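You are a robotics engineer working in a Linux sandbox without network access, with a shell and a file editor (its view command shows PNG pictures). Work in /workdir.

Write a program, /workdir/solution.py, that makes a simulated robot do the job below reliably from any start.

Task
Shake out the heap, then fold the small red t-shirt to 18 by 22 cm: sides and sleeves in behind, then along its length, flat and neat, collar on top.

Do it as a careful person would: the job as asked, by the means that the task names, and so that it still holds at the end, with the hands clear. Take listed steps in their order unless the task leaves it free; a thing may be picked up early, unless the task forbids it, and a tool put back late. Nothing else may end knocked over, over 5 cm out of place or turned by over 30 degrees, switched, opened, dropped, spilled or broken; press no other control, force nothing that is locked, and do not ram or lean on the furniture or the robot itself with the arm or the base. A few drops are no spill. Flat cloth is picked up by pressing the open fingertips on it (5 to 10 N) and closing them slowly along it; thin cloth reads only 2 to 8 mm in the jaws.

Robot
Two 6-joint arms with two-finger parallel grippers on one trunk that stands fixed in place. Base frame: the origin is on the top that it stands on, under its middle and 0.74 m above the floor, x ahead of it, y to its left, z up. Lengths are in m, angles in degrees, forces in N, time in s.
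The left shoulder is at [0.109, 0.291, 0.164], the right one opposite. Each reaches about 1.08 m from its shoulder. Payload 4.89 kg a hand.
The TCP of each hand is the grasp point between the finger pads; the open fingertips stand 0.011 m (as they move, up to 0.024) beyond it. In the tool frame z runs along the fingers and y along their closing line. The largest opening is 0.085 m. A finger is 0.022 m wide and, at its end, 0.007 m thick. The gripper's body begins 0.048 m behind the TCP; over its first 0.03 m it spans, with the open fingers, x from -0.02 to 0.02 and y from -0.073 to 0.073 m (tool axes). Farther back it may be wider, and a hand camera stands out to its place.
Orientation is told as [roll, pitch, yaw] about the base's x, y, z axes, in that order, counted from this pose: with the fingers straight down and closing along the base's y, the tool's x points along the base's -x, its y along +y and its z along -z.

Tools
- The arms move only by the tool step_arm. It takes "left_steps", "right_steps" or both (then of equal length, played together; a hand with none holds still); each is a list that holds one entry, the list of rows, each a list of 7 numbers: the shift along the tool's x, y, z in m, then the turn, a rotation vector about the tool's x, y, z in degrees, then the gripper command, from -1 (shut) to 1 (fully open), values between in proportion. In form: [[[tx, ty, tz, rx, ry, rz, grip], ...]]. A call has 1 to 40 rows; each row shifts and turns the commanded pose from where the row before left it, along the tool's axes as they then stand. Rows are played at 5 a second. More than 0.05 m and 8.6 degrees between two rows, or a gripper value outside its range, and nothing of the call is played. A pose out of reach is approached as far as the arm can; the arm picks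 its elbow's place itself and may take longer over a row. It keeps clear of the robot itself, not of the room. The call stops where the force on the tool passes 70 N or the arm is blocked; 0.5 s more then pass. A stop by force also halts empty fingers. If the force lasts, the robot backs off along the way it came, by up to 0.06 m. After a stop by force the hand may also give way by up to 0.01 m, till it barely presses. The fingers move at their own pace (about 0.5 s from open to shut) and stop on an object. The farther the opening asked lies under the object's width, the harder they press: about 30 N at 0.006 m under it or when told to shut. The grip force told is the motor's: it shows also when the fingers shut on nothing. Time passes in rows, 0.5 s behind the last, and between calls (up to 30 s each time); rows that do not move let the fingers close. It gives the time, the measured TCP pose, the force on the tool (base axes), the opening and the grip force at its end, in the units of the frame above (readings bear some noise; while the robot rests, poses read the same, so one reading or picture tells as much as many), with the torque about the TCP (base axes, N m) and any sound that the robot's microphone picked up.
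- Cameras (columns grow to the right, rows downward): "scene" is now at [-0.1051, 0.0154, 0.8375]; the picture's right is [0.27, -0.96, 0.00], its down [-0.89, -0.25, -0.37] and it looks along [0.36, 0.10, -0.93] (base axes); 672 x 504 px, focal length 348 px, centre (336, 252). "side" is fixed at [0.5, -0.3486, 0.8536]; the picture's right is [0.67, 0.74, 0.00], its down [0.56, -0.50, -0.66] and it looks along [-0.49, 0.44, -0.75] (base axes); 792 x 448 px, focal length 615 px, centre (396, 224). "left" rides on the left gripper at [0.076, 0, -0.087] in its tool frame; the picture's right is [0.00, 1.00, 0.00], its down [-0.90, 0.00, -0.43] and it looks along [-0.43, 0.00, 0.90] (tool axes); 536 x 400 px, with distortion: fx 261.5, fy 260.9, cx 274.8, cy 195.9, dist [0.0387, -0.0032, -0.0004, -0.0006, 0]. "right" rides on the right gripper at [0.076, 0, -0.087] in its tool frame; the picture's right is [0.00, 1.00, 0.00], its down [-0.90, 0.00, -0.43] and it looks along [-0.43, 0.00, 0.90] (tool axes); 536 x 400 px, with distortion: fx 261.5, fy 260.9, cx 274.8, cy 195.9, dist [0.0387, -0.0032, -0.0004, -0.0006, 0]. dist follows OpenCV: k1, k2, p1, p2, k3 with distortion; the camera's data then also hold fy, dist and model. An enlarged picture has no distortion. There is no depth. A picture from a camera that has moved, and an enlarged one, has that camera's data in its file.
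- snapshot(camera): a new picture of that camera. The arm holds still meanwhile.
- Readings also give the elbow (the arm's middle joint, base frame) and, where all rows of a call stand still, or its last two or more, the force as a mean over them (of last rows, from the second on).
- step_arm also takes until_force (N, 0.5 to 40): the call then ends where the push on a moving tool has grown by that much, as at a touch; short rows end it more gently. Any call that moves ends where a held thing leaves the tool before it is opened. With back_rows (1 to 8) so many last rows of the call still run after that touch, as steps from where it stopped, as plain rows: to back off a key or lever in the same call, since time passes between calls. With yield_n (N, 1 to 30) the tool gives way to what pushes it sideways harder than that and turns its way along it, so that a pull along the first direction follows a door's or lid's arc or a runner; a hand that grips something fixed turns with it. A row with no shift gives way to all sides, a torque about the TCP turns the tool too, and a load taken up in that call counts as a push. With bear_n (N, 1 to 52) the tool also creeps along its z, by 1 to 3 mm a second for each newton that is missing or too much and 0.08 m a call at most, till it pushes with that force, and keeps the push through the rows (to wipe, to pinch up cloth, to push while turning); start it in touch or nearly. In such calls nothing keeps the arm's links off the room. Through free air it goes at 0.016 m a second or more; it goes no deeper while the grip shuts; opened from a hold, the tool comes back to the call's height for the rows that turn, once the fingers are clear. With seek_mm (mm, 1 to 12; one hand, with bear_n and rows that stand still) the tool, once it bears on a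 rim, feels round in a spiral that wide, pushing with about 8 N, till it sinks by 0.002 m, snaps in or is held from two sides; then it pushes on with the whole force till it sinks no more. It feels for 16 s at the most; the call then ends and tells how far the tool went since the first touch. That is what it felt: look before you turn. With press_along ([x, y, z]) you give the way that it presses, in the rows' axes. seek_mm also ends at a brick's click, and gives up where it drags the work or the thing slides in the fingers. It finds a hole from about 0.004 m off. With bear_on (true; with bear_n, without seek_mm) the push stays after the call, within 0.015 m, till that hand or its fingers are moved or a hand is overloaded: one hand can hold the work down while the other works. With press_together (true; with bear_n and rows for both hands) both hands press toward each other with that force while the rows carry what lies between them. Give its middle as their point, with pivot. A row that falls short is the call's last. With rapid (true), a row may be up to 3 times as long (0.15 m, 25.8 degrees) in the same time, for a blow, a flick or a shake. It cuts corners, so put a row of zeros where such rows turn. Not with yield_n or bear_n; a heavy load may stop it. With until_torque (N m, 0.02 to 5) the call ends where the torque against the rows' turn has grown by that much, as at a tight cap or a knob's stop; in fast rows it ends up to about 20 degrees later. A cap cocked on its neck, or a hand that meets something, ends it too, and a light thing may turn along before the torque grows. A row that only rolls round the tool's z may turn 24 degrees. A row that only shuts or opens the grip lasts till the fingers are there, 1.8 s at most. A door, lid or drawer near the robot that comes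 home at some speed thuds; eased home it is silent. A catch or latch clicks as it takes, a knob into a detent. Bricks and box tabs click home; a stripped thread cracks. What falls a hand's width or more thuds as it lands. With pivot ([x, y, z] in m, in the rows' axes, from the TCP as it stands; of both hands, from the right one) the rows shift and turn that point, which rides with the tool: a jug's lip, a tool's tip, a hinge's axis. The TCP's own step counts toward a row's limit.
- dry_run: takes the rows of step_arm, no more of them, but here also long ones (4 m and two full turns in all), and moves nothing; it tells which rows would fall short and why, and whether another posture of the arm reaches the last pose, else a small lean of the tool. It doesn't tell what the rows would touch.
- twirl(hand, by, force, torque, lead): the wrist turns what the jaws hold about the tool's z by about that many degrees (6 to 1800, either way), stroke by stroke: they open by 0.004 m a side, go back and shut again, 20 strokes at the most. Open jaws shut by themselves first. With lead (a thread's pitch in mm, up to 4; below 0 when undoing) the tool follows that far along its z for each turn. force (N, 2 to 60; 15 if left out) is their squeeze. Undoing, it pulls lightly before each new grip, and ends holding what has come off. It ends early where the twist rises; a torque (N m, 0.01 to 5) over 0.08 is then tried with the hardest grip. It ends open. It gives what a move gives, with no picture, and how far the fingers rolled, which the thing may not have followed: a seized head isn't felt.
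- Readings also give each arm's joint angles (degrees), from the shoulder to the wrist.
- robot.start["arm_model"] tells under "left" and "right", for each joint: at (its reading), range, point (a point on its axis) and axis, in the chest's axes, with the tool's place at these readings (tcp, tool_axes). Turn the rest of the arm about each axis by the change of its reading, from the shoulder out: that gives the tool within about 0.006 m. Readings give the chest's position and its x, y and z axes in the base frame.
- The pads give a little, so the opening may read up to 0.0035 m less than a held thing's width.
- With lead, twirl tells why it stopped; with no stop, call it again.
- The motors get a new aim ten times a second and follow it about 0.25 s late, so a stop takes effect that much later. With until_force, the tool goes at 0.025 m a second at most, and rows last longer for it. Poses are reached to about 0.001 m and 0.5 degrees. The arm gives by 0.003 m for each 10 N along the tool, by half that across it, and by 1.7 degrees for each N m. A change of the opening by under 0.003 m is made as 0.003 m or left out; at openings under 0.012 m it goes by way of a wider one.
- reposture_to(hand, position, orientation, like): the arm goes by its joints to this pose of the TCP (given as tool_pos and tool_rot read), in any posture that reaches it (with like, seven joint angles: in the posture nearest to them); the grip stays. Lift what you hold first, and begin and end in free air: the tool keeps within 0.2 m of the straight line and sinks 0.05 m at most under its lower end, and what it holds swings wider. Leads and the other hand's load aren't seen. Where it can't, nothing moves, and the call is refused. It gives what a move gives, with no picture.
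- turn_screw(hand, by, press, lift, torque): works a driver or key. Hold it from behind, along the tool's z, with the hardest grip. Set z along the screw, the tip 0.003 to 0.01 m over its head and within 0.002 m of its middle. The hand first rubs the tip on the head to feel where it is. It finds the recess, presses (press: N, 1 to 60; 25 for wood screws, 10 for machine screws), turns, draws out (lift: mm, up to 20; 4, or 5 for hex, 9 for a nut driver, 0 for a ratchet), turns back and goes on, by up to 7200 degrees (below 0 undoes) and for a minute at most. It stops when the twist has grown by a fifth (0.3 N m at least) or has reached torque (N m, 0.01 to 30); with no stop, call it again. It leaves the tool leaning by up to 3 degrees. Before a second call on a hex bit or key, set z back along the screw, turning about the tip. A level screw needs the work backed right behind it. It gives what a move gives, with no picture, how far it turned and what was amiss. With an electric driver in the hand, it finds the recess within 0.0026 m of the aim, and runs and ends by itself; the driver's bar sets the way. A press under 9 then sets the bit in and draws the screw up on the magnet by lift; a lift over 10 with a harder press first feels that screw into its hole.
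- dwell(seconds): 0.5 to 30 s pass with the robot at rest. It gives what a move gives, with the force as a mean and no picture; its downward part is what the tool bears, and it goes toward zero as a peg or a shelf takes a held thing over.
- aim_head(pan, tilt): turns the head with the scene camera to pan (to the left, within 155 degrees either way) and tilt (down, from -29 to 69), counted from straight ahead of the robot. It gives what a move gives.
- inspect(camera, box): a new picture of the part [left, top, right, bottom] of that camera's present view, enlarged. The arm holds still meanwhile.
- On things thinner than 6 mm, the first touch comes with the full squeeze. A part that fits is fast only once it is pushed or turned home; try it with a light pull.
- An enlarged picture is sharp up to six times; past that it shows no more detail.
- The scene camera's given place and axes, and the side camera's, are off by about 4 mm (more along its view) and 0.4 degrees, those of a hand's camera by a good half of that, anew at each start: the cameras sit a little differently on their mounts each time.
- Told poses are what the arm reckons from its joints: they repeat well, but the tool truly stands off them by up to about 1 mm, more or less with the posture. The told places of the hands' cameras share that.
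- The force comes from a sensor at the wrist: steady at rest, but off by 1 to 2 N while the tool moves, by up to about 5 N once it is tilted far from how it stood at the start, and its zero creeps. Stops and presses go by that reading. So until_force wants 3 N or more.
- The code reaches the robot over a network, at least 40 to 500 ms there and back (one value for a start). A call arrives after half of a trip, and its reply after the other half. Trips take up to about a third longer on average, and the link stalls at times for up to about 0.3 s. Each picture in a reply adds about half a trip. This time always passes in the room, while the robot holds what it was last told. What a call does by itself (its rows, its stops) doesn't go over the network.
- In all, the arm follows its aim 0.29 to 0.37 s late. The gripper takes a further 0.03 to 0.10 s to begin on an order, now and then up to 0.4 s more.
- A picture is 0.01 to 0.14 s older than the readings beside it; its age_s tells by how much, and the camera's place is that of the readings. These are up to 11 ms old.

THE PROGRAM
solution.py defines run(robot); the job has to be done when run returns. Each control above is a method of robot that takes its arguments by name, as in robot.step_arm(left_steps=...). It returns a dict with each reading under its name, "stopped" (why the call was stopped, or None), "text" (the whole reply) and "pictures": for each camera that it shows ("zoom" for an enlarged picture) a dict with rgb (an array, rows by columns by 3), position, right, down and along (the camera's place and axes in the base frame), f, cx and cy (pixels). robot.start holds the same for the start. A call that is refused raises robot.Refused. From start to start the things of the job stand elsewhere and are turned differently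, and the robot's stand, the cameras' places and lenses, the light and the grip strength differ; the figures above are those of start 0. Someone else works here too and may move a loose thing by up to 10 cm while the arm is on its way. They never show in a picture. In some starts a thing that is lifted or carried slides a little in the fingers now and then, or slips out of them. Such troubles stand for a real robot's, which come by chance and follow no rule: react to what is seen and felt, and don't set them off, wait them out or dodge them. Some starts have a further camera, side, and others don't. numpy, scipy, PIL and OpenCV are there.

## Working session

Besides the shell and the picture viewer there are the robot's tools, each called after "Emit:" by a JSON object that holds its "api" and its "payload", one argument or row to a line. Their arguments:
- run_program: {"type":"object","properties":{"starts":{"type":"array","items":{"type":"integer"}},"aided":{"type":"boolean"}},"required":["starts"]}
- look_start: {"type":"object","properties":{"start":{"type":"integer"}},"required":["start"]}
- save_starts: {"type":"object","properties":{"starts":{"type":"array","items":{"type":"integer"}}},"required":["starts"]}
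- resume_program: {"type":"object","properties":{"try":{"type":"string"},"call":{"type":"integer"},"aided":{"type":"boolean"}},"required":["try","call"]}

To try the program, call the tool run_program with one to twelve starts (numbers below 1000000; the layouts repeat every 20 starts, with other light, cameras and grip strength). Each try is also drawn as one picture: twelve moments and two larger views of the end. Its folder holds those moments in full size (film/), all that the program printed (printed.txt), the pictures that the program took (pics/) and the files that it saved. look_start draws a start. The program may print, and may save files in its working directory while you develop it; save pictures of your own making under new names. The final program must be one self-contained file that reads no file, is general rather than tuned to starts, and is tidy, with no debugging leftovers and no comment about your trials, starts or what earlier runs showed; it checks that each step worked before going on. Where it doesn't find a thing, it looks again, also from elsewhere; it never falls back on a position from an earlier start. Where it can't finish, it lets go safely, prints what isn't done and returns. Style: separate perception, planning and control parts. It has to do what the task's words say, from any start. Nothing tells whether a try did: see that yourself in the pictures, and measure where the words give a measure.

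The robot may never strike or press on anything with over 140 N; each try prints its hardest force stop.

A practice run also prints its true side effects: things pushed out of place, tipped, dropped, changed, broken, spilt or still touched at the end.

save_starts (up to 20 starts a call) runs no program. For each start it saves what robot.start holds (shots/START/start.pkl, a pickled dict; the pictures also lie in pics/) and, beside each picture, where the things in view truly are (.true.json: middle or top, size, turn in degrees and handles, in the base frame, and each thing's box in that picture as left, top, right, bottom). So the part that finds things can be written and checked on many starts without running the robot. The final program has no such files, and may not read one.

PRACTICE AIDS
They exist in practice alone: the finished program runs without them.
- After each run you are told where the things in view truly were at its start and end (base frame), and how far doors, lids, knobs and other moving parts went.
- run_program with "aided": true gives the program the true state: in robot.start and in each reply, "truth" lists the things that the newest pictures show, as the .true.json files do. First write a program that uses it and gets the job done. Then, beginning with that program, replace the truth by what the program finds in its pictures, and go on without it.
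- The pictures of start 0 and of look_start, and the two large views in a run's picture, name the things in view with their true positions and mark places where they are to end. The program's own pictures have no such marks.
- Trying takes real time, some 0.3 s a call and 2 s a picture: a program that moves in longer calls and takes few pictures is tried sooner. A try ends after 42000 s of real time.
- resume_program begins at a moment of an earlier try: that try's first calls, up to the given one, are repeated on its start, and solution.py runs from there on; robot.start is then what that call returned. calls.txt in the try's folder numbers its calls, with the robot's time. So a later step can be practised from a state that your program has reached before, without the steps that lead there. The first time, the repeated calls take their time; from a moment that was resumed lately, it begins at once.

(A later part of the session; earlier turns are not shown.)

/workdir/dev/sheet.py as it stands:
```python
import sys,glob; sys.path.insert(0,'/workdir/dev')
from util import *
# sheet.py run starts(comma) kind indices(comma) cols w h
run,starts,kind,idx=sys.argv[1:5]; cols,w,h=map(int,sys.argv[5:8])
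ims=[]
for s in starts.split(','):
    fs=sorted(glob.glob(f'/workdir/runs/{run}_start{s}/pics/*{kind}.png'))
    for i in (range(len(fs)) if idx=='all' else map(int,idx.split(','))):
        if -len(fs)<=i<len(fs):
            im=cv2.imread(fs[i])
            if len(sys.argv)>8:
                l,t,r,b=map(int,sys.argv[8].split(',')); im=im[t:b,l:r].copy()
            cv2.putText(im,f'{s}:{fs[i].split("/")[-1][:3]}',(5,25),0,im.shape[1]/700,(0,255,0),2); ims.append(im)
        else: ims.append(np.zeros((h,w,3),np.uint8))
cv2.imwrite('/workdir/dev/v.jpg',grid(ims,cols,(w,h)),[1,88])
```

View /workdir/dev/v.jpg

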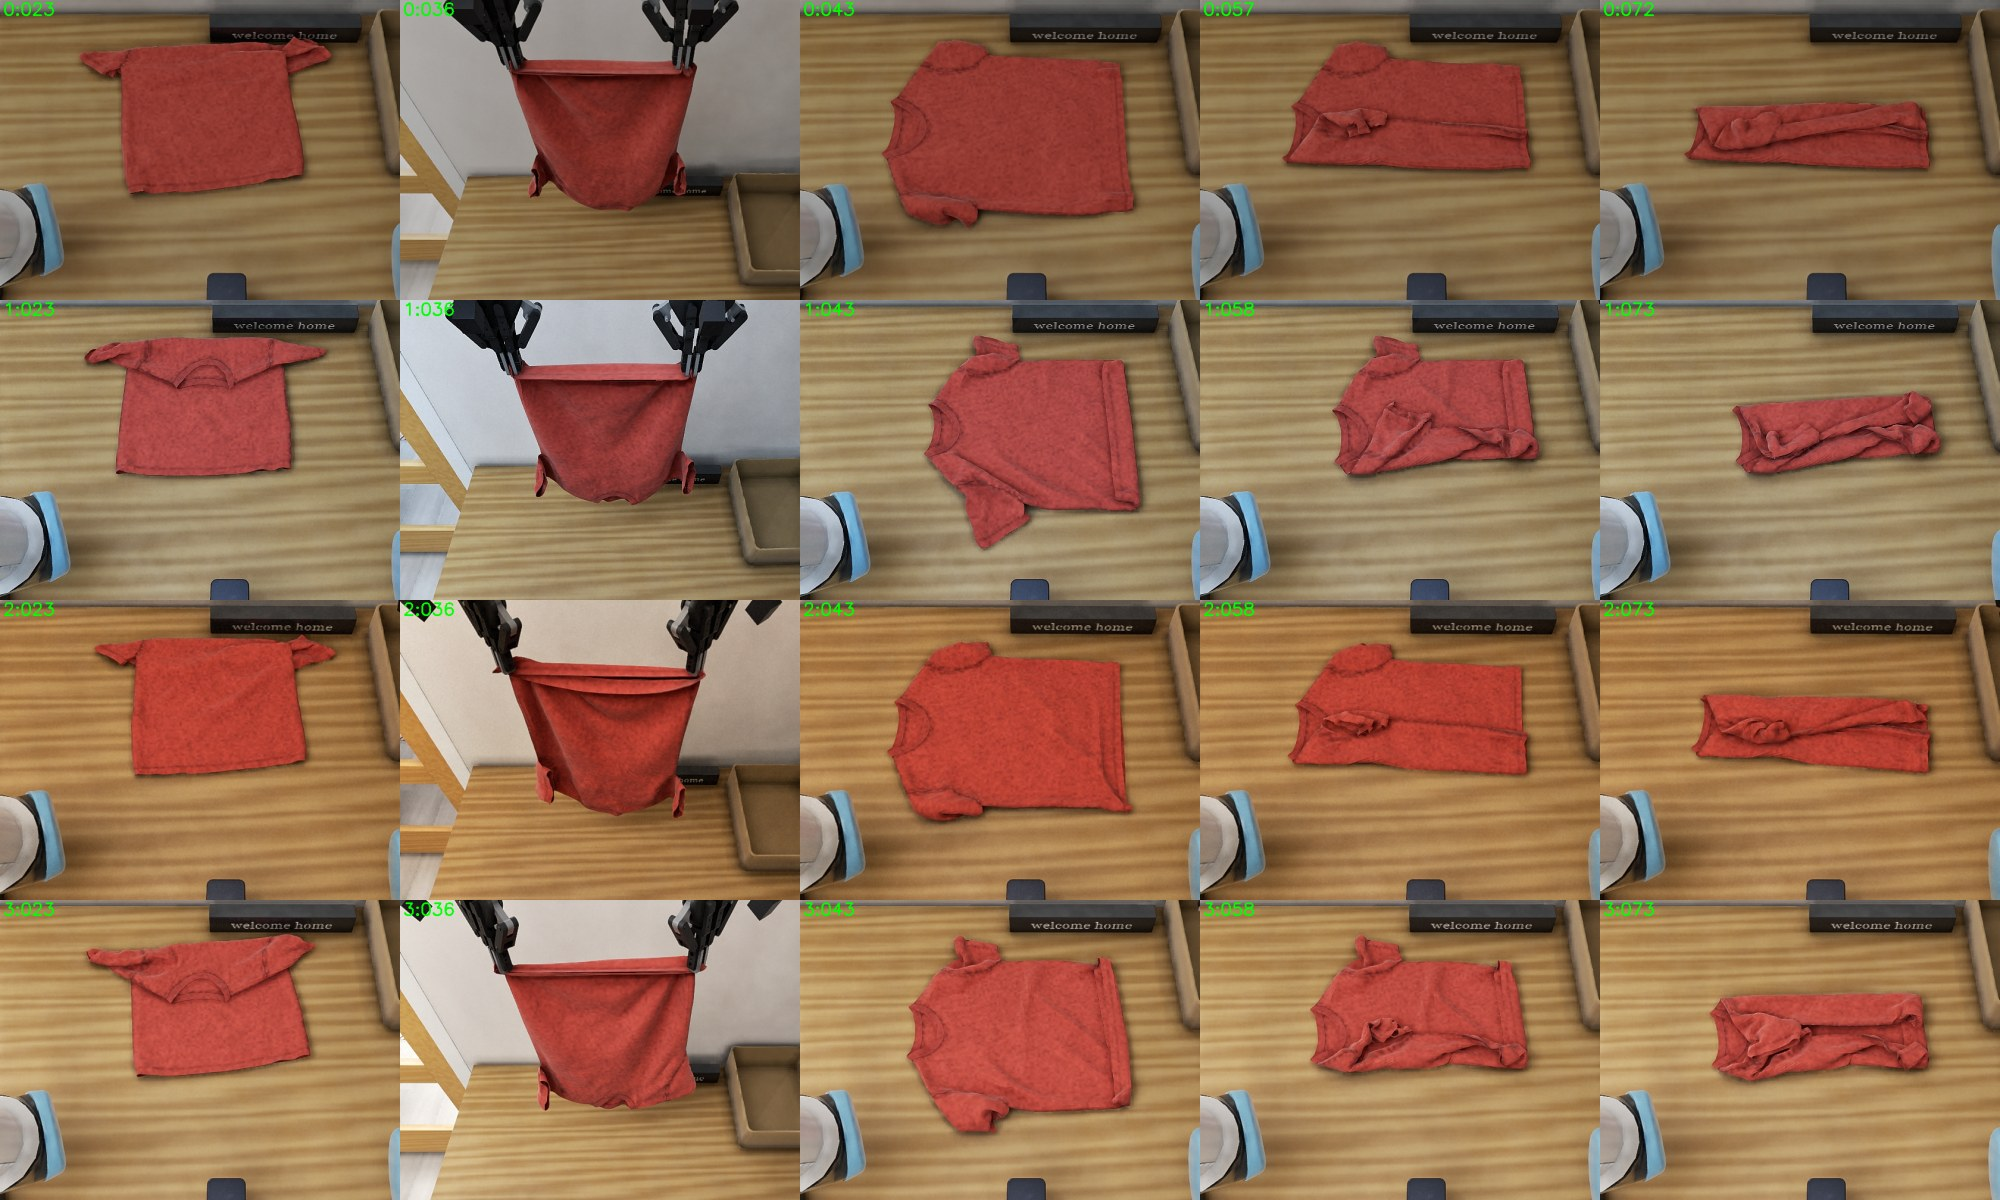

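```bash
cd /workdir; python3 dev/sheet.py 007 4,7,9,12,13 zoom 2,3,4,5,6 5 400 300; cp dev/v.jpg /tmp/a.jpg; python3 dev/sheet.py 007 4,13,14,5 zoom -3,-2,-1 3 560 420; cp dev/v.jpg /tmp/b.jpg
```

```text
(no output)
```

View /tmp/a.jpg

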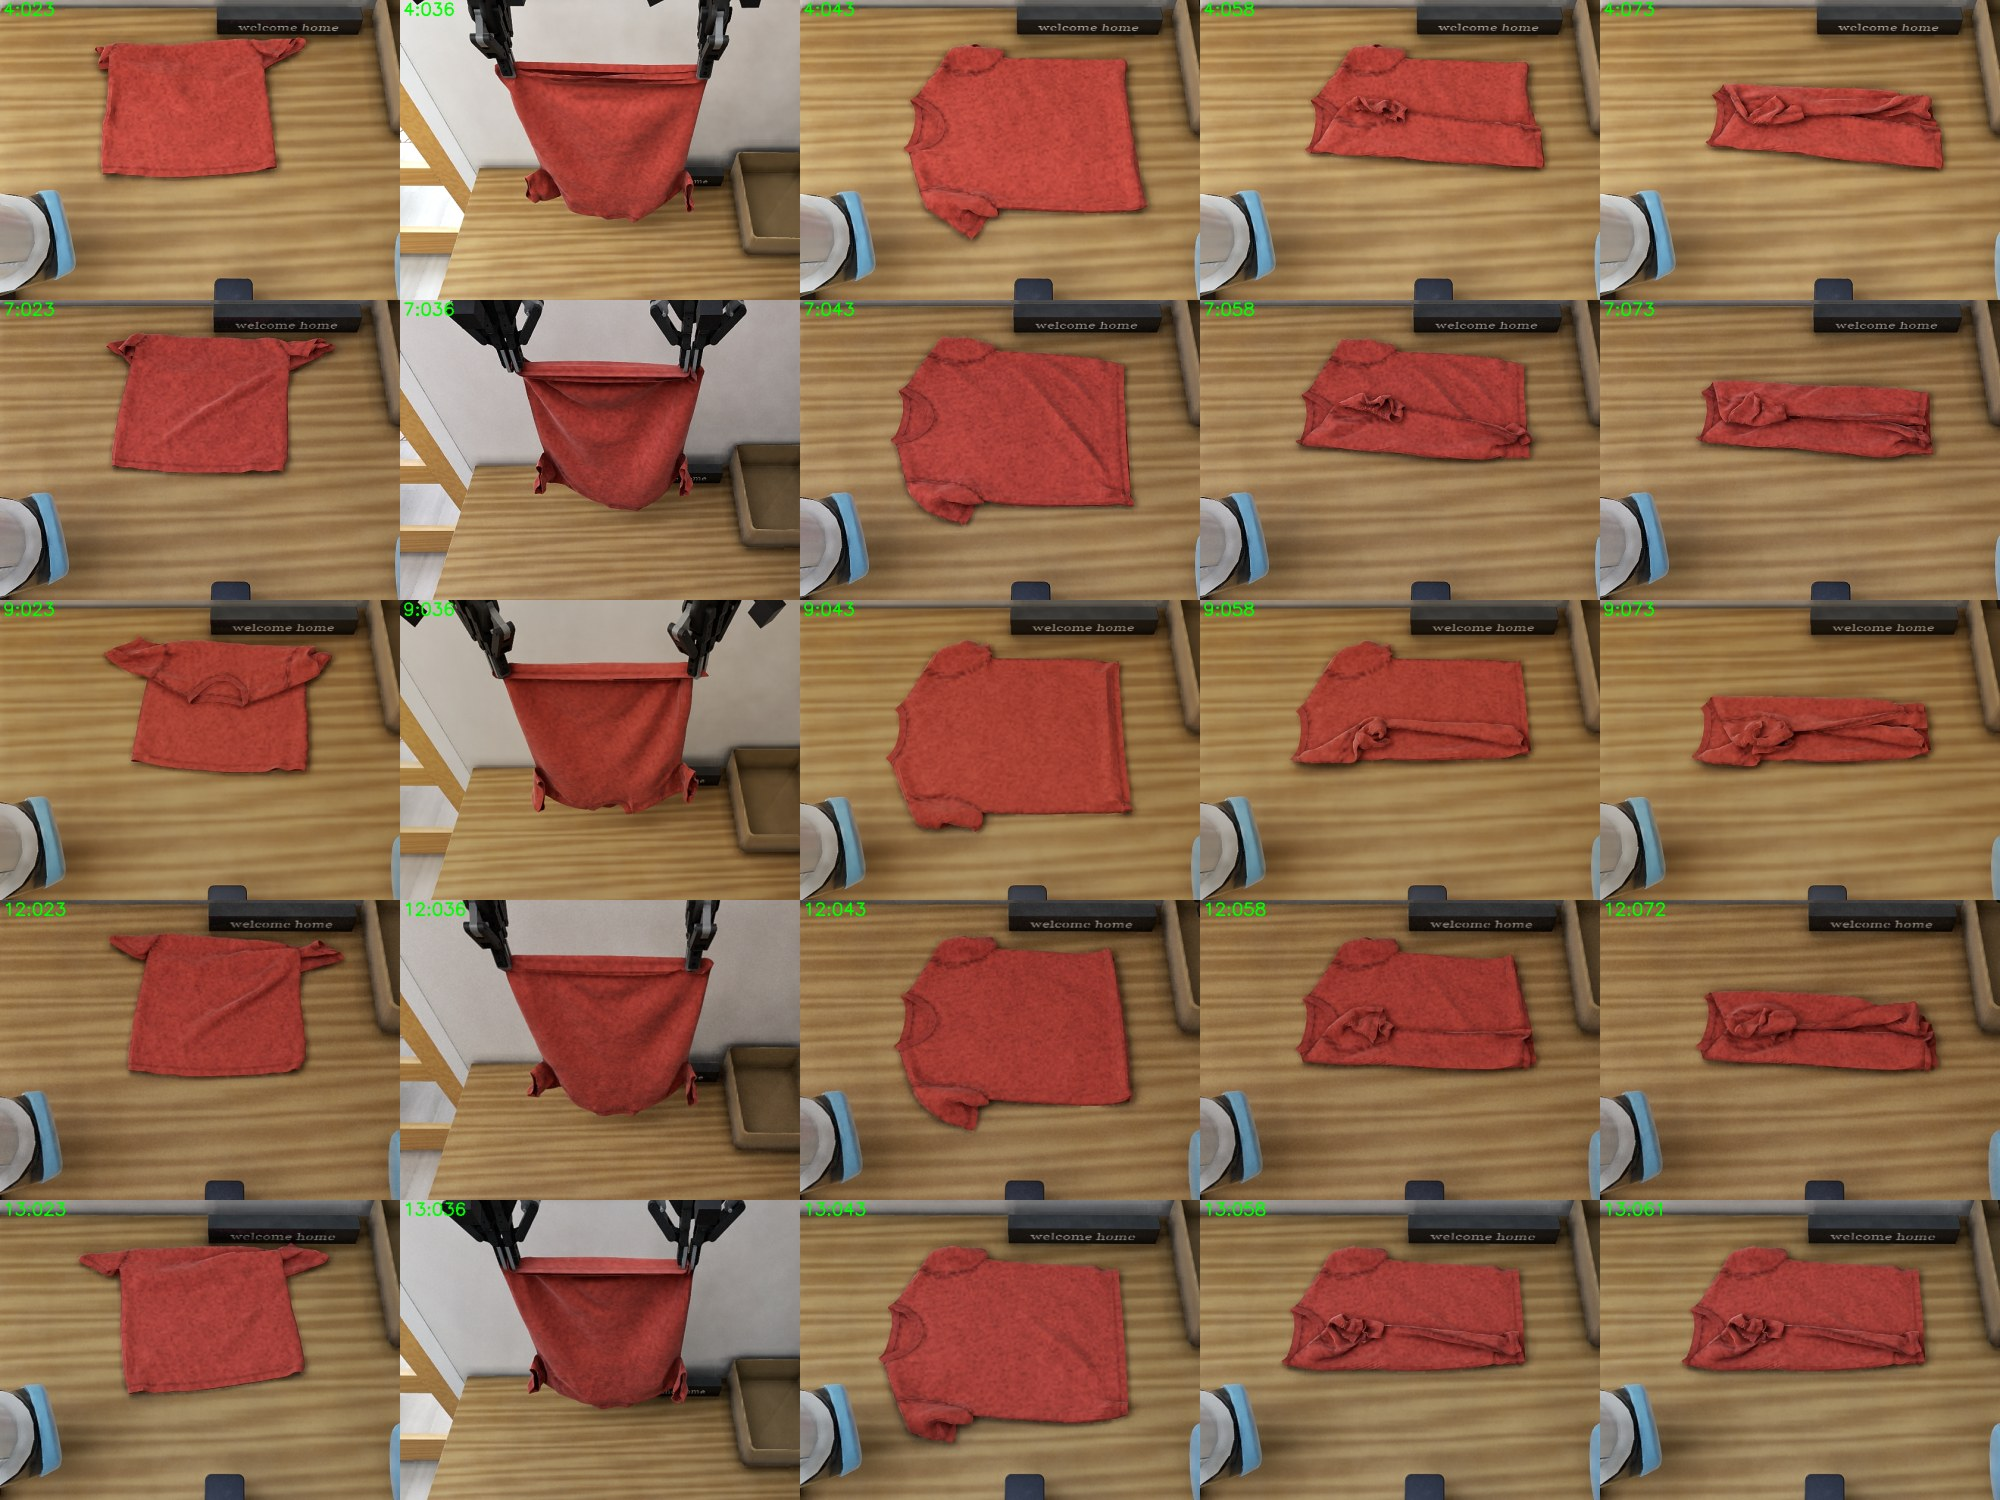

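View /tmp/b.jpg

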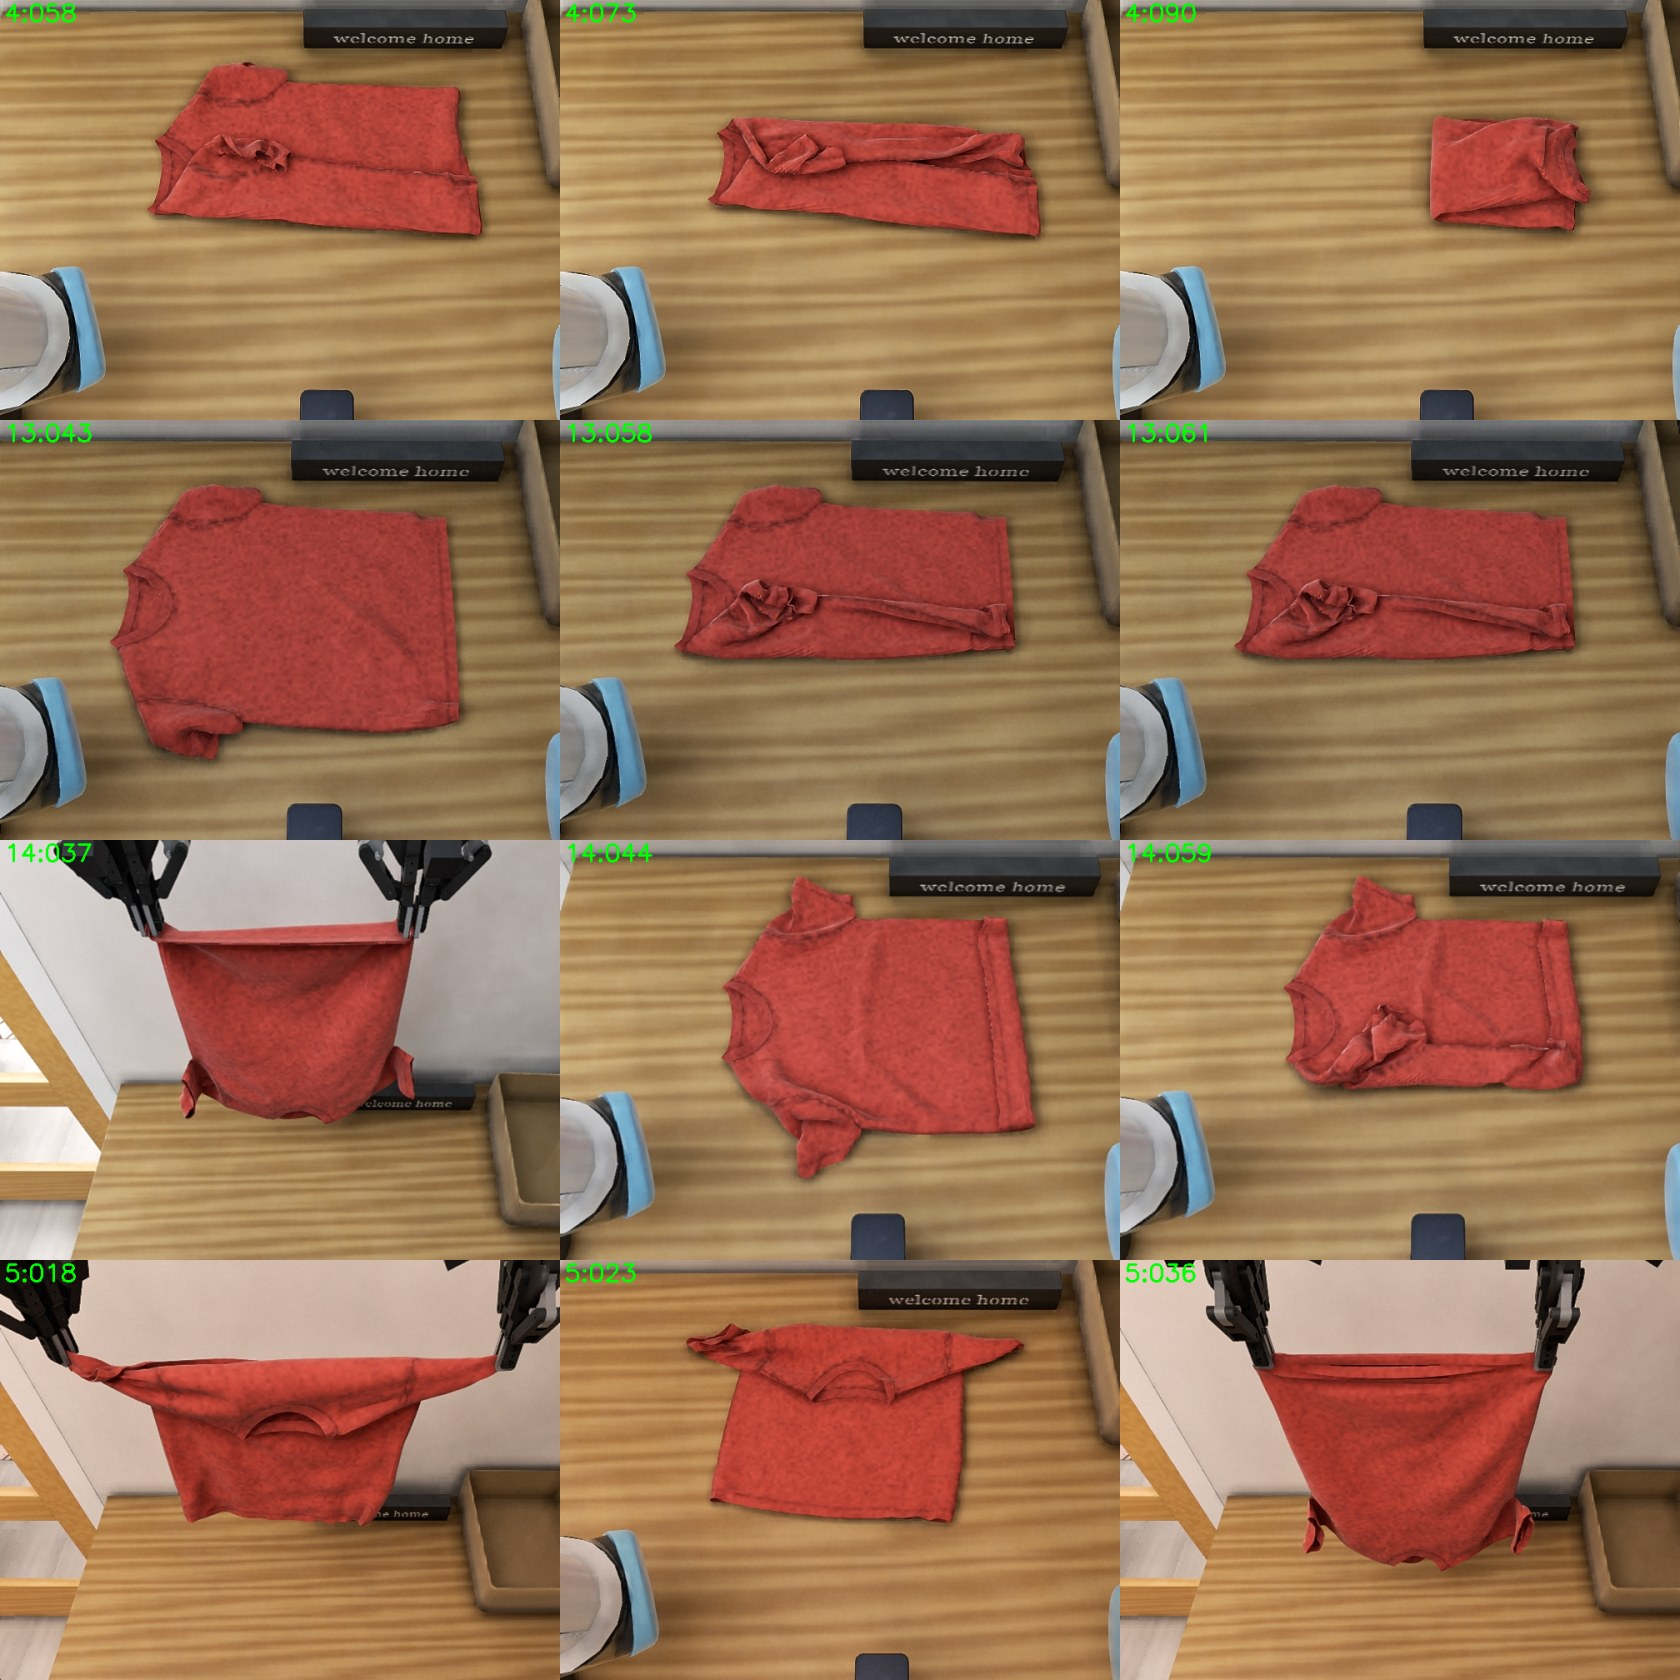

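```bash
cd /workdir; ls runs/007_start4/pics | grep png | tr '\n' ' '; python3 dev/sheet.py 007 0,9,4,1 left 3,4,5,6 4 500 375; cat runs/007_start4/log.txt | cut -c1-260 | sed -n '1,400p' | grep -v "^ *TRUTH" | head -190
```

```text
000_left.png 000_right.png 000_scene.png 000_side.png 002_scene.png 005_zoom.png 008_left.png 009_right.png 018_zoom.png 023_zoom.png 026_left.png 027_right.png 036_zoom.png 039_scene.png 043_zoom.png 045_left.png 046_right.png 053_left.png 054_right.png 058_zoom.png 060_left.png 061_right.png 068_left.png 069_right.png 073_zoom.png 076_left.png 077_right.png 083_scene.png 085_left.png 086_right.png 090_zoom.png variant 4 ('X', 1, ('P', 'L', 40, 0.03), ('D', 'P', 0, 0.04), (0.015, 0, 0.055))
#1 aim_head  {'pan': 0, 'tilt': 58} real 2 clock 1.2 
#2 snapshot  {'camera': 'scene'} real 1 clock None 
room 0.6680000000000008 -0.5359999999999998
#3 step_arm 8 {} real 7 clock 3.7 
      l [0.4496, 0.4099, 0.2452] [-0.1, 0.1, -0.1] F [0.0, -0.3, 0.0] w 0.0 34.0
      r [0.4493, -0.2997, 0.2444] [0.2, 0.0, -0.1] F [-0.1, -0.5, 0.2] w 0.0 29.9
#4 step_arm 2 {} real 4 clock 4.9 
      l [0.4502, 0.4099, 0.2444] [-0.1, 0.1, -0.1] F [-0.6, 0.3, 0.1] w 0.0 33.7
      r [0.4507, -0.3, 0.2447] [0.1, 0.1, 0.0] F [0.1, -0.3, 0.1] w 0.0 30.6
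#5 inspect  {'camera': 'scene', 'box': [223, 208, 421, 347]} real 1 clock None 
pinch [[0.178, 0.145], [0.289, -0.04]] [[0.0, 0.0, -62.0], [0.0, 0.0, 86.0]]
#6 step_arm 14 {} real 9 clock 8.6 
      l [0.1779, 0.1451, 0.114] [0.1, 0.1, -61.8] F [-0.8, -0.8, -0.3] w 0.0399 0.0
      r [0.288, -0.0393, 0.1143] [0.0, 0.2, 86.3] F [0.3, -0.4, 0.5] w 0.0399 0.0
#7 snapshot  {'camera': 'left'} real 2 clock None 
#8 snapshot  {'camera': 'right'} real 1 clock None 
shift [-0.003  0.008] 0.938
#9 step_arm 3 {} real 12 clock 10.2 
      l [0.1783, 0.1449, 0.0498] [0.1, 0.1, -61.8] F [-0.2, 0.1, -0.3] w 0.0399 0.1
      r [0.289, -0.0401, 0.0502] [0.0, 0.2, 86.2] F [0.3, -0.3, 0.1] w 0.0399 0.1
#10 step_arm 6 {'until_force': 4} real 70 clock 12.2 stopped in row 6 (left hand): the force on the tool changed by as much as was asked; the commanded pose now lies on the row's line, as far along as the tool got
      l [0.1787, 0.1449, 0.027] [-0.1, 0.0, -61.8] F [-0.1, -0.8, 2.2] w 0.0399 0.5
      r [0.2889, -0.0392, 0.0276] [0.0, 0.2, 86.2] F [0.0, -0.4, -0.2] w 0.0399 0.0
#11 step_arm 6 {'bear_n': 6} real 702 clock 24.4 
      l [0.1788, 0.1447, 0.0286] [-0.2, 0.1, -61.9] F [-1.6, -1.2, 6.5] w 0.0056 27.3
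      r [0.2889, -0.039, 0.0256] [-0.2, -0.1, 86.4] F [-0.6, 0.2, 5.7] w 0.0026 8.1
#12 step_arm 16 {} real 151 clock 28.4 
      l [0.3989, 0.1578, 0.5451] [0.1, -0.1, -92.5] F [0.2, -0.5, -0.7] w 0.0053 25.8
      r [0.3988, -0.0584, 0.5439] [-0.1, -0.2, 55.1] F [-0.4, -0.1, -0.1] w 0.0026 8.4
#13 step_arm 33 {'until_force': 3} real 277 clock 34.2 stopped in row 26 (left hand): the force on the tool changed by as much as was asked; the commanded pose now lies on the row's line, as far along as the tool got
      l [0.4007, 0.2749, 0.545] [0.0, -0.1, -92.8] F [0.4, -3.2, -0.9] w 0.005 43.0
      r [0.3996, -0.1749, 0.5438] [0.1, -0.4, 55.3] F [-0.2, 2.3, -0.2] w 0.0026 8.5
span 0.4504166241887107 True
#14 step_arm 10 {'rapid': True} real 114 clock 36.9 
      l [0.4, 0.2702, 0.5452] [0.1, -0.1, -92.8] F [-0.3, -1.9, -0.3] w 0.005 42.8
      r [0.3995, -0.1702, 0.5436] [-0.2, -0.1, 55.3] F [-0.3, 0.8, -0.5] w 0.0026 7.9
#15 inspect  {'camera': 'scene', 'box': [166, 128, 458, 260]} real 4 clock None 
hang length 0.29015703786926117 area 0.10110375
#16 step_arm 22 {} real 138 clock 42.3 
      l [0.5384, 0.2606, 0.0374] [0.0, -0.1, -92.8] F [-0.8, -1.6, 0.7] w 0.005 42.7
      r [0.5307, -0.1771, 0.0365] [-15.8, -2.9, 44.5] F [-1.4, 1.1, 0.3] w 0.0026 8.2
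#17 step_arm 2 {} real 35 clock 43.8 
      l [0.5391, 0.2607, 0.0373] [0.0, -0.1, -92.8] F [-0.2, 0.1, 0.2] w 0.0409 0.0
      r [0.5316, -0.1769, 0.0363] [-15.8, -3.0, 44.5] F [-1.5, -0.3, 0.1] w 0.0399 0.0
#18 step_arm 11 {} real 27 clock 46.8 
      l [0.4499, 0.4102, 0.2447] [0.1, -0.1, -91.9] F [0.4, -0.2, 0.2] w 0.0409 0.0
      r [0.4491, -0.3005, 0.2444] [-0.1, -0.1, 44.3] F [-0.1, -0.5, 0.4] w 0.0399 0.1
#19 inspect  {'camera': 'scene', 'box': [223, 208, 421, 347]} real 1 clock None 
pinch [[0.29, 0.219], [0.302, -0.064]] [[0.0, 0.0, -87.0], [0.0, -0.0, -87.0]]
#20 step_arm 21 {} real 13 clock 52.1 
      l [0.2895, 0.2192, 0.1153] [-0.1, 0.2, -87.8] F [-0.1, -0.1, -0.3] w 0.0409 0.0
      r [0.3028, -0.064, 0.1147] [0.0, 0.0, -87.4] F [0.0, -0.1, 0.4] w 0.0399 0.0
#21 snapshot  {'camera': 'left'} real 1 clock None 
#22 snapshot  {'camera': 'right'} real 1 clock None 
shift [-0.005  0.009] 0.957
#23 step_arm 3 {} real 8 clock 53.7 
      l [0.2891, 0.2188, 0.0392] [-0.1, 0.2, -87.8] F [0.1, 0.0, -0.2] w 0.0409 0.1
      r [0.303, -0.0647, 0.0398] [0.0, 0.0, -87.4] F [0.0, -0.4, 0.5] w 0.0399 0.0
#24 step_arm 4 {'until_force': 4} real 50 clock 55.4 stopped in row 4 (right hand): the force on the tool changed by as much as was asked; the commanded pose now lies on the row's line, as far along as the tool got
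      l [0.29, 0.2179, 0.0246] [0.0, 0.1, -87.8] F [-0.7, 0.0, 1.7] w 0.0409 0.8
      r [0.3025, -0.0637, 0.0246] [0.2, 0.1, -87.4] F [-0.7, -0.5, 2.1] w 0.0399 0.1
#25 step_arm 6 {'bear_n': 6} real 393 clock 62.9 
      l [0.2906, 0.2179, 0.026] [0.3, 0.0, -87.6] F [0.5, -0.4, 5.2] w 0.0026 42.5
      r [0.3031, -0.0635, 0.0265] [0.0, 0.2, -87.5] F [0.8, -0.4, 5.5] w 0.0033 33.5
#26 step_arm 15 {} real 157 clock 66.7 
      l [0.3997, 0.1914, 0.5445] [-0.1, 0.0, -89.9] F [-0.5, -1.0, -0.2] w 0.0026 42.5
      r [0.399, -0.0931, 0.543] [0.4, -0.2, -90.1] F [-0.2, -0.4, -0.4] w 0.0026 33.5
#27 step_arm 26 {'until_force': 3} real 63 clock 68.3 stopped in row 5 (right hand): the force on the tool changed by as much as was asked; the commanded pose now lies on the row's line, as far along as the tool got
      l [0.3998, 0.2042, 0.5452] [0.0, -0.1, -89.9] F [-0.1, -2.6, -0.3] w 0.0026 42.9
      r [0.3993, -0.1054, 0.5437] [0.5, 0.0, -90.1] F [-0.2, 2.1, 0.0] w 0.0026 33.2
span 0.3102623837252714 True
#28 step_arm 10 {'rapid': True} real 89 clock 71.1 
      l [0.3994, 0.2007, 0.5443] [0.0, 0.0, -89.9] F [0.5, -1.3, -0.8] w 0.0026 42.7
      r [0.399, -0.1014, 0.5431] [0.3, -0.4, -90.1] F [0.1, 0.6, -0.5] w 0.0026 32.8
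#29 inspect  {'camera': 'scene', 'box': [166, 128, 458, 260]} real 5 clock None 
hang length 0.42033682494791713 area 0.1258245
#30 step_arm 34 {} real 335 clock 79.0 
      l [0.2195, -0.1592, 0.0359] [0.2, 0.2, -0.1] F [1.4, 0.1, -0.3] w 0.0026 42.7
      r [0.5228, -0.1603, 0.0364] [0.1, 0.1, -0.2] F [-1.4, 0.0, 0.3] w 0.0026 33.1
#31 snapshot  {'camera': 'scene'} real 7 clock None 
#32 step_arm 2 {} real 43 clock 80.5 
      l [0.2196, -0.1592, 0.0358] [0.2, 0.2, -0.1] F [-0.1, 0.4, -0.2] w 0.0399 0.0
      r [0.5227, -0.1601, 0.0366] [0.0, 0.1, -0.2] F [0.1, -0.1, 0.3] w 0.0399 0.0
#33 step_arm 21 {} real 48 clock 85.5 
      l [0.4526, 0.4092, 0.2457] [0.1, 0.3, -0.1] F [-0.2, -0.5, 0.2] w 0.0399 0.0
      r [0.4496, -0.2994, 0.2453] [0.0, 0.1, -0.2] F [-0.1, -0.8, 0.8] w 0.0399 0.0
#34 inspect  {'camera': 'scene', 'box': [223, 208, 421, 347]} real 2 clock None 
hem seen minus truth [ 0.0024 -0.0085] hem width 0.3080584360149873
side -1 edge 0.16605673518521724 sleeve 0.21578308304860896 0.28920166789063406
pinch [[0.179, 0.097], [0.212, -0.181]] [[0.0, 0.0, -1.0], [0.0, -2.0, -91.0]]
#35 step_arm 15 {} real 11 clock 89.8 
      l [0.1774, 0.0983, 0.1143] [0.0, 0.0, -1.5] F [0.5, -0.5, 0.4] w 0.03 0.0
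      r [0.2198, -0.1799, 0.1137] [-19.1, -2.9, -91.3] F [0.5, -1.6, 1.0] w 0.03 0.1
#36 snapshot  {'camera': 'left'} real 1 clock None 
#37 snapshot  {'camera': 'right'} real 1 clock None 
shift [-0.002  0.007] 0.95
#38 step_arm 3 {} real 11 clock 91.4 
      l [0.1768, 0.1042, 0.04] [0.1, 0.0, -1.4] F [-0.1, -0.4, 0.6] w 0.03 0.0
      r [0.2101, -0.1729, 0.0398] [-0.2, -1.9, -91.5] F [-0.1, -0.4, 0.3] w 0.03 0.1
#39 step_arm 4 {'until_force': 4} real 39 clock 93.0 stopped in row 4 (right hand): the force on the tool changed by as much as was asked; the commanded pose now lies on the row's line, as far along as the tool got
      l [0.177, 0.1042, 0.0257] [0.2, 0.0, -1.4] F [0.2, -0.5, 0.5] w 0.03 0.1
      r [0.2101, -0.1731, 0.026] [0.0, -1.9, -91.5] F [-0.6, -1.0, 2.9] w 0.03 0.8
#40 step_arm 6 {'bear_n': 6} real 77 clock 96.4 
      l [0.1775, 0.1044, 0.0255] [0.1, 0.0, -1.4] F [-1.0, 3.3, 11.9] w 0.0033 42.6
      r [0.2102, -0.1733, 0.0263] [0.1, -1.9, -91.5] F [1.0, 0.6, 5.4] w 0.0023 42.7
fold end [[0.397, 0.1, 0.014], [0.352, -0.177, 0.014]] [[0.0, 40.0, -1.0], [-40.0, -0.0, -91.0]]
#41 step_arm 12 {} real 100 clock 99.5 
      l [0.4121, 0.099, 0.0358] [-0.1, 40.1, -1.2] F [0.0, -1.0, 2.1] w 0.0033 43.5
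      r [0.3675, -0.1771, 0.0328] [-39.9, -0.1, -91.1] F [0.9, -2.0, 1.4] w 0.0023 42.4
#42 snapshot  {'camera': 'left'} real 5 clock None 
#43 snapshot  {'camera': 'right'} real 6 clock None 
#44 step_arm 2 {} real 60 clock 101.5 
      l [0.4122, 0.099, 0.0353] [-0.1, 40.1, -1.2] F [0.7, -0.9, 1.1] w 0.03 0.1
      r [0.3672, -0.1772, 0.0331] [-39.9, -0.1, -91.1] F [0.0, -2.0, 2.9] w 0.03 0.1
#45 step_arm 14 {} real 50 clock 105.1 
      l [0.4504, 0.4102, 0.246] [0.0, 0.1, -1.3] F [0.3, -0.3, 0.1] w 0.03 0.0
      r [0.4502, -0.301, 0.2452] [-0.1, -0.2, -91.5] F [-0.2, -0.5, 0.2] w 0.0304 0.0
#46 inspect  {'camera': 'scene', 'box': [223, 208, 421, 347]} real 2 clock None 
side 1 edge 0.14745843107542722 sleeve 0.18641828716896092 0.31109782798595603
pinch [[0.549, 0.11], [0.507, -0.188]] [[0.0, 0.0, 89.0], [0.0, 0.0, -46.0]]
#47 step_arm 15 {} real 9 clock 109.1 
      l [0.5492, 0.1092, 0.1148] [0.2, -0.2, 88.6] F [0.3, 0.2, 0.3] w 0.0399 0.1
      r [0.5069, -0.1887, 0.1144] [0.0, 0.4, -46.4] F [-0.1, -0.3, 0.5] w 0.0399 0.0
#48 snapshot  {'camera': 'left'} real 1 clock None 
#49 snapshot  {'camera': 'right'} real 1 clock None 
shift [-0.002  0.007] 0.984
#50 step_arm 3 {} real 13 clock 110.7 
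      l [0.5477, 0.1168, 0.0399] [0.2, -0.2, 88.6] F [0.5, -0.3, 0.1] w 0.0399 0.1
      r [0.5051, -0.1814, 0.0399] [0.0, 0.3, -46.4] F [-0.6, -0.6, 0.3] w 0.0399 0.0
#51 step_arm 4 {'until_force': 4} real 42 clock 112.3 stopped in row 4 (left hand): the force on the tool changed by as much as was asked; the commanded pose now lies on the row's line, as far along as the tool got
      l [0.5479, 0.1165, 0.0266] [0.3, -0.2, 88.6] F [-0.5, -0.3, 2.4] w 0.0399 0.1
      r [0.5054, -0.1814, 0.026] [0.1, 0.4, -46.4] F [0.0, -0.4, 0.5] w 0.0403 0.0
#52 step_arm 6 {'bear_n': 6} real 189 clock 120.7 
      l [0.5476, 0.1159, 0.0283] [0.2, 0.2, 88.5] F [-0.9, -0.6, 5.7] w 0.005 27.6
      r [0.506, -0.1812, 0.0257] [0.3, 0.4, -46.4] F [-1.4, 1.5, 7.5] w 0.0036 12.6
fold end [[0.387, 0.12, 0.014], [0.416, -0.179, 0.014]] [[0.0, 0.0, 89.0], [0.0, 0.0, -46.0]]
#53 step_arm 10 {} real 66 clock 123.4 
      l [0.3867, 0.1208, 0.0385] [0.1, 0.2, 88.5] F [-0.4, 0.0, 2.0] w 0.005 27.6
      r [0.4151, -0.1797, 0.0386] [0.1, 0.3, -46.4] F [-0.5, 0.5, 1.2] w 0.0036 12.8
#54 snapshot  {'camera': 'left'} real 4 clock None 
#55 snapshot  {'camera': 'right'} real 5 clock None 
#56 step_arm 2 {} real 34 clock 125.0 
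      l [0.3861, 0.1207, 0.0376] [0.1, 0.2, 88.5] F [0.0, -0.1, 0.6] w 0.0297 0.0
      r [0.4151, -0.1796, 0.0388] [0.1, 0.3, -46.4] F [-0.5, -0.5, 0.8] w 0.0297 0.0
#57 step_arm 13 {} real 26 clock 128.4 
      l [0.4511, 0.4097, 0.2457] [0.1, 0.1, 88.5] F [0.0, 0.2, 0.2] w 0.0297 0.1
      r [0.4495, -0.3007, 0.2444] [0.1, 0.1, -46.4] F [-0.1, -0.1, 0.3] w 0.0297 0.0
#58 inspect  {'camera': 'scene', 'box': [223, 208, 421, 347]} real 2 clock None 
width -0.05410010361284681 0.0852092218142726 tops [np.float64(0.4206934814340946), np.float64(0.42368881334452263)] len 0.42368881334452263 -0.010697886572263811
pinch [[0.347, 0.208], [0.446, 0.209]] [[0.0, 15.0, -1.0], [0.0, -31.0, 175.0]]
#59 step_arm 34 {} real 14 clock 136.9 
      l [0.3547, 0.2104, 0.1126] [-5.2, 19.8, -0.8] F [0.1, -0.1, 0.2] w 0.0548 0.2
      r [0.4589, 0.2066, 0.1129] [-2.2, -26.8, 175.5] F [0.7, -1.6, 0.8] w 0.0554 0.0
#60 snapshot  {'camera': 'left'} real 1 clock None 
#61 snapshot  {'camera': 'right'} real 1 clock None 
shift [-0.001  0.012] 0.962
#62 step_arm 3 {} real 7 clock 138.6 
      l [0.3529, 0.2199, 0.0443] [0.0, 15.6, -0.7] F [0.7, -0.2, 0.3] w 0.0548 0.1
      r [0.4582, 0.2196, 0.0417] [-0.1, -31.1, 175.0] F [0.6, -1.7, 0.7] w 0.0554 0.1
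#63 step_arm 5 {'until_force': 4} real 22 clock 140.3 stopped in row 5 (right hand): the force on the tool changed by as much as was asked; the commanded pose now lies on the row's line, as far along as the tool got
      l [0.3525, 0.2202, 0.0272] [0.0, 15.6, -0.7] F [-0.2, -1.0, -0.3] w 0.0548 0.3
      r [0.4587, 0.2196, 0.0266] [0.1, -31.0, 174.9] F [0.9, -1.9, 2.6] w 0.0554 0.3
#64 step_arm 6 {'bear_n': 6} real 184 clock 148.3 
      l [0.3534, 0.2192, 0.0293] [-0.2, 15.3, -1.0] F [0.9, -1.1, 5.9] w 0.0036 4.2
      r [0.4593, 0.2192, 0.0298] [-0.1, -31.0, 175.0] F [0.8, -2.8, 7.9] w 0.0043 9.7
fold end [[0.338, -0.157, 0.025], [0.437, -0.163, 0.025]] [[-16.0, 16.0, -1.0], [-1.0, -17.0, 173.0]]
#65 step_arm 10 {} real 57 clock 151.1 
      l [0.3494, 0.0481, 0.2076] [-6.8, 18.5, -1.0] F [0.0, 0.3, -0.4] w 0.002 42.6
      r [0.4551, 0.0419, 0.2071] [0.2, -35.2, 177.7] F [1.1, -1.7, 0.7] w 0.004 7.9
#66 snapshot  {'camera': 'scene'} real 2 clock None 
#67 step_arm 12 {} real 67 clock 154.4 
      l [0.3444, -0.1503, 0.0485] [-16.5, 15.6, -0.7] F [-0.5, -0.4, 2.3] w 0.002 43.2
      r [0.4436, -0.1637, 0.0488] [-1.0, -16.9, 173.2] F [0.0, -1.5, 1.1] w 0.004 7.4
#68 snapshot  {'camera': 'left'} real 3 clock None 
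#69 snapshot  {'camera': 'right'} real 4 clock None 
#70 step_arm 2 {} real 31 clock 156.0 
      l [0.3444, -0.15, 0.0483] [-16.5, 15.9, -0.7] F [-0.2, 0.1, 1.2] w 0.03 0.0
      r [0.4436, -0.1636, 0.0483] [-1.1, -16.9, 173.1] F [0.5, -1.3, 0.6] w 0.03 0.1
#71 step_arm 19 {} real 35 clock 160.5 
      l [0.4505, 0.4097, 0.2447] [-0.3, 0.2, -0.6] F [0.3, -0.6, 0.6] w 0.03 0.1
      r [0.4495, -0.3009, 0.2445] [0.0, -0.2, 91.3] F [-0.1, -0.1, 0.2] w 0.03 0.0
#72 inspect  {'camera': 'scene', 'box': [223, 208, 421, 347]} real 2 clock None 
final ((0.3832140862941742, -0.09375112503767014), (0.20998121798038483, 0.17076878249645233), 88.87627410888672)
```

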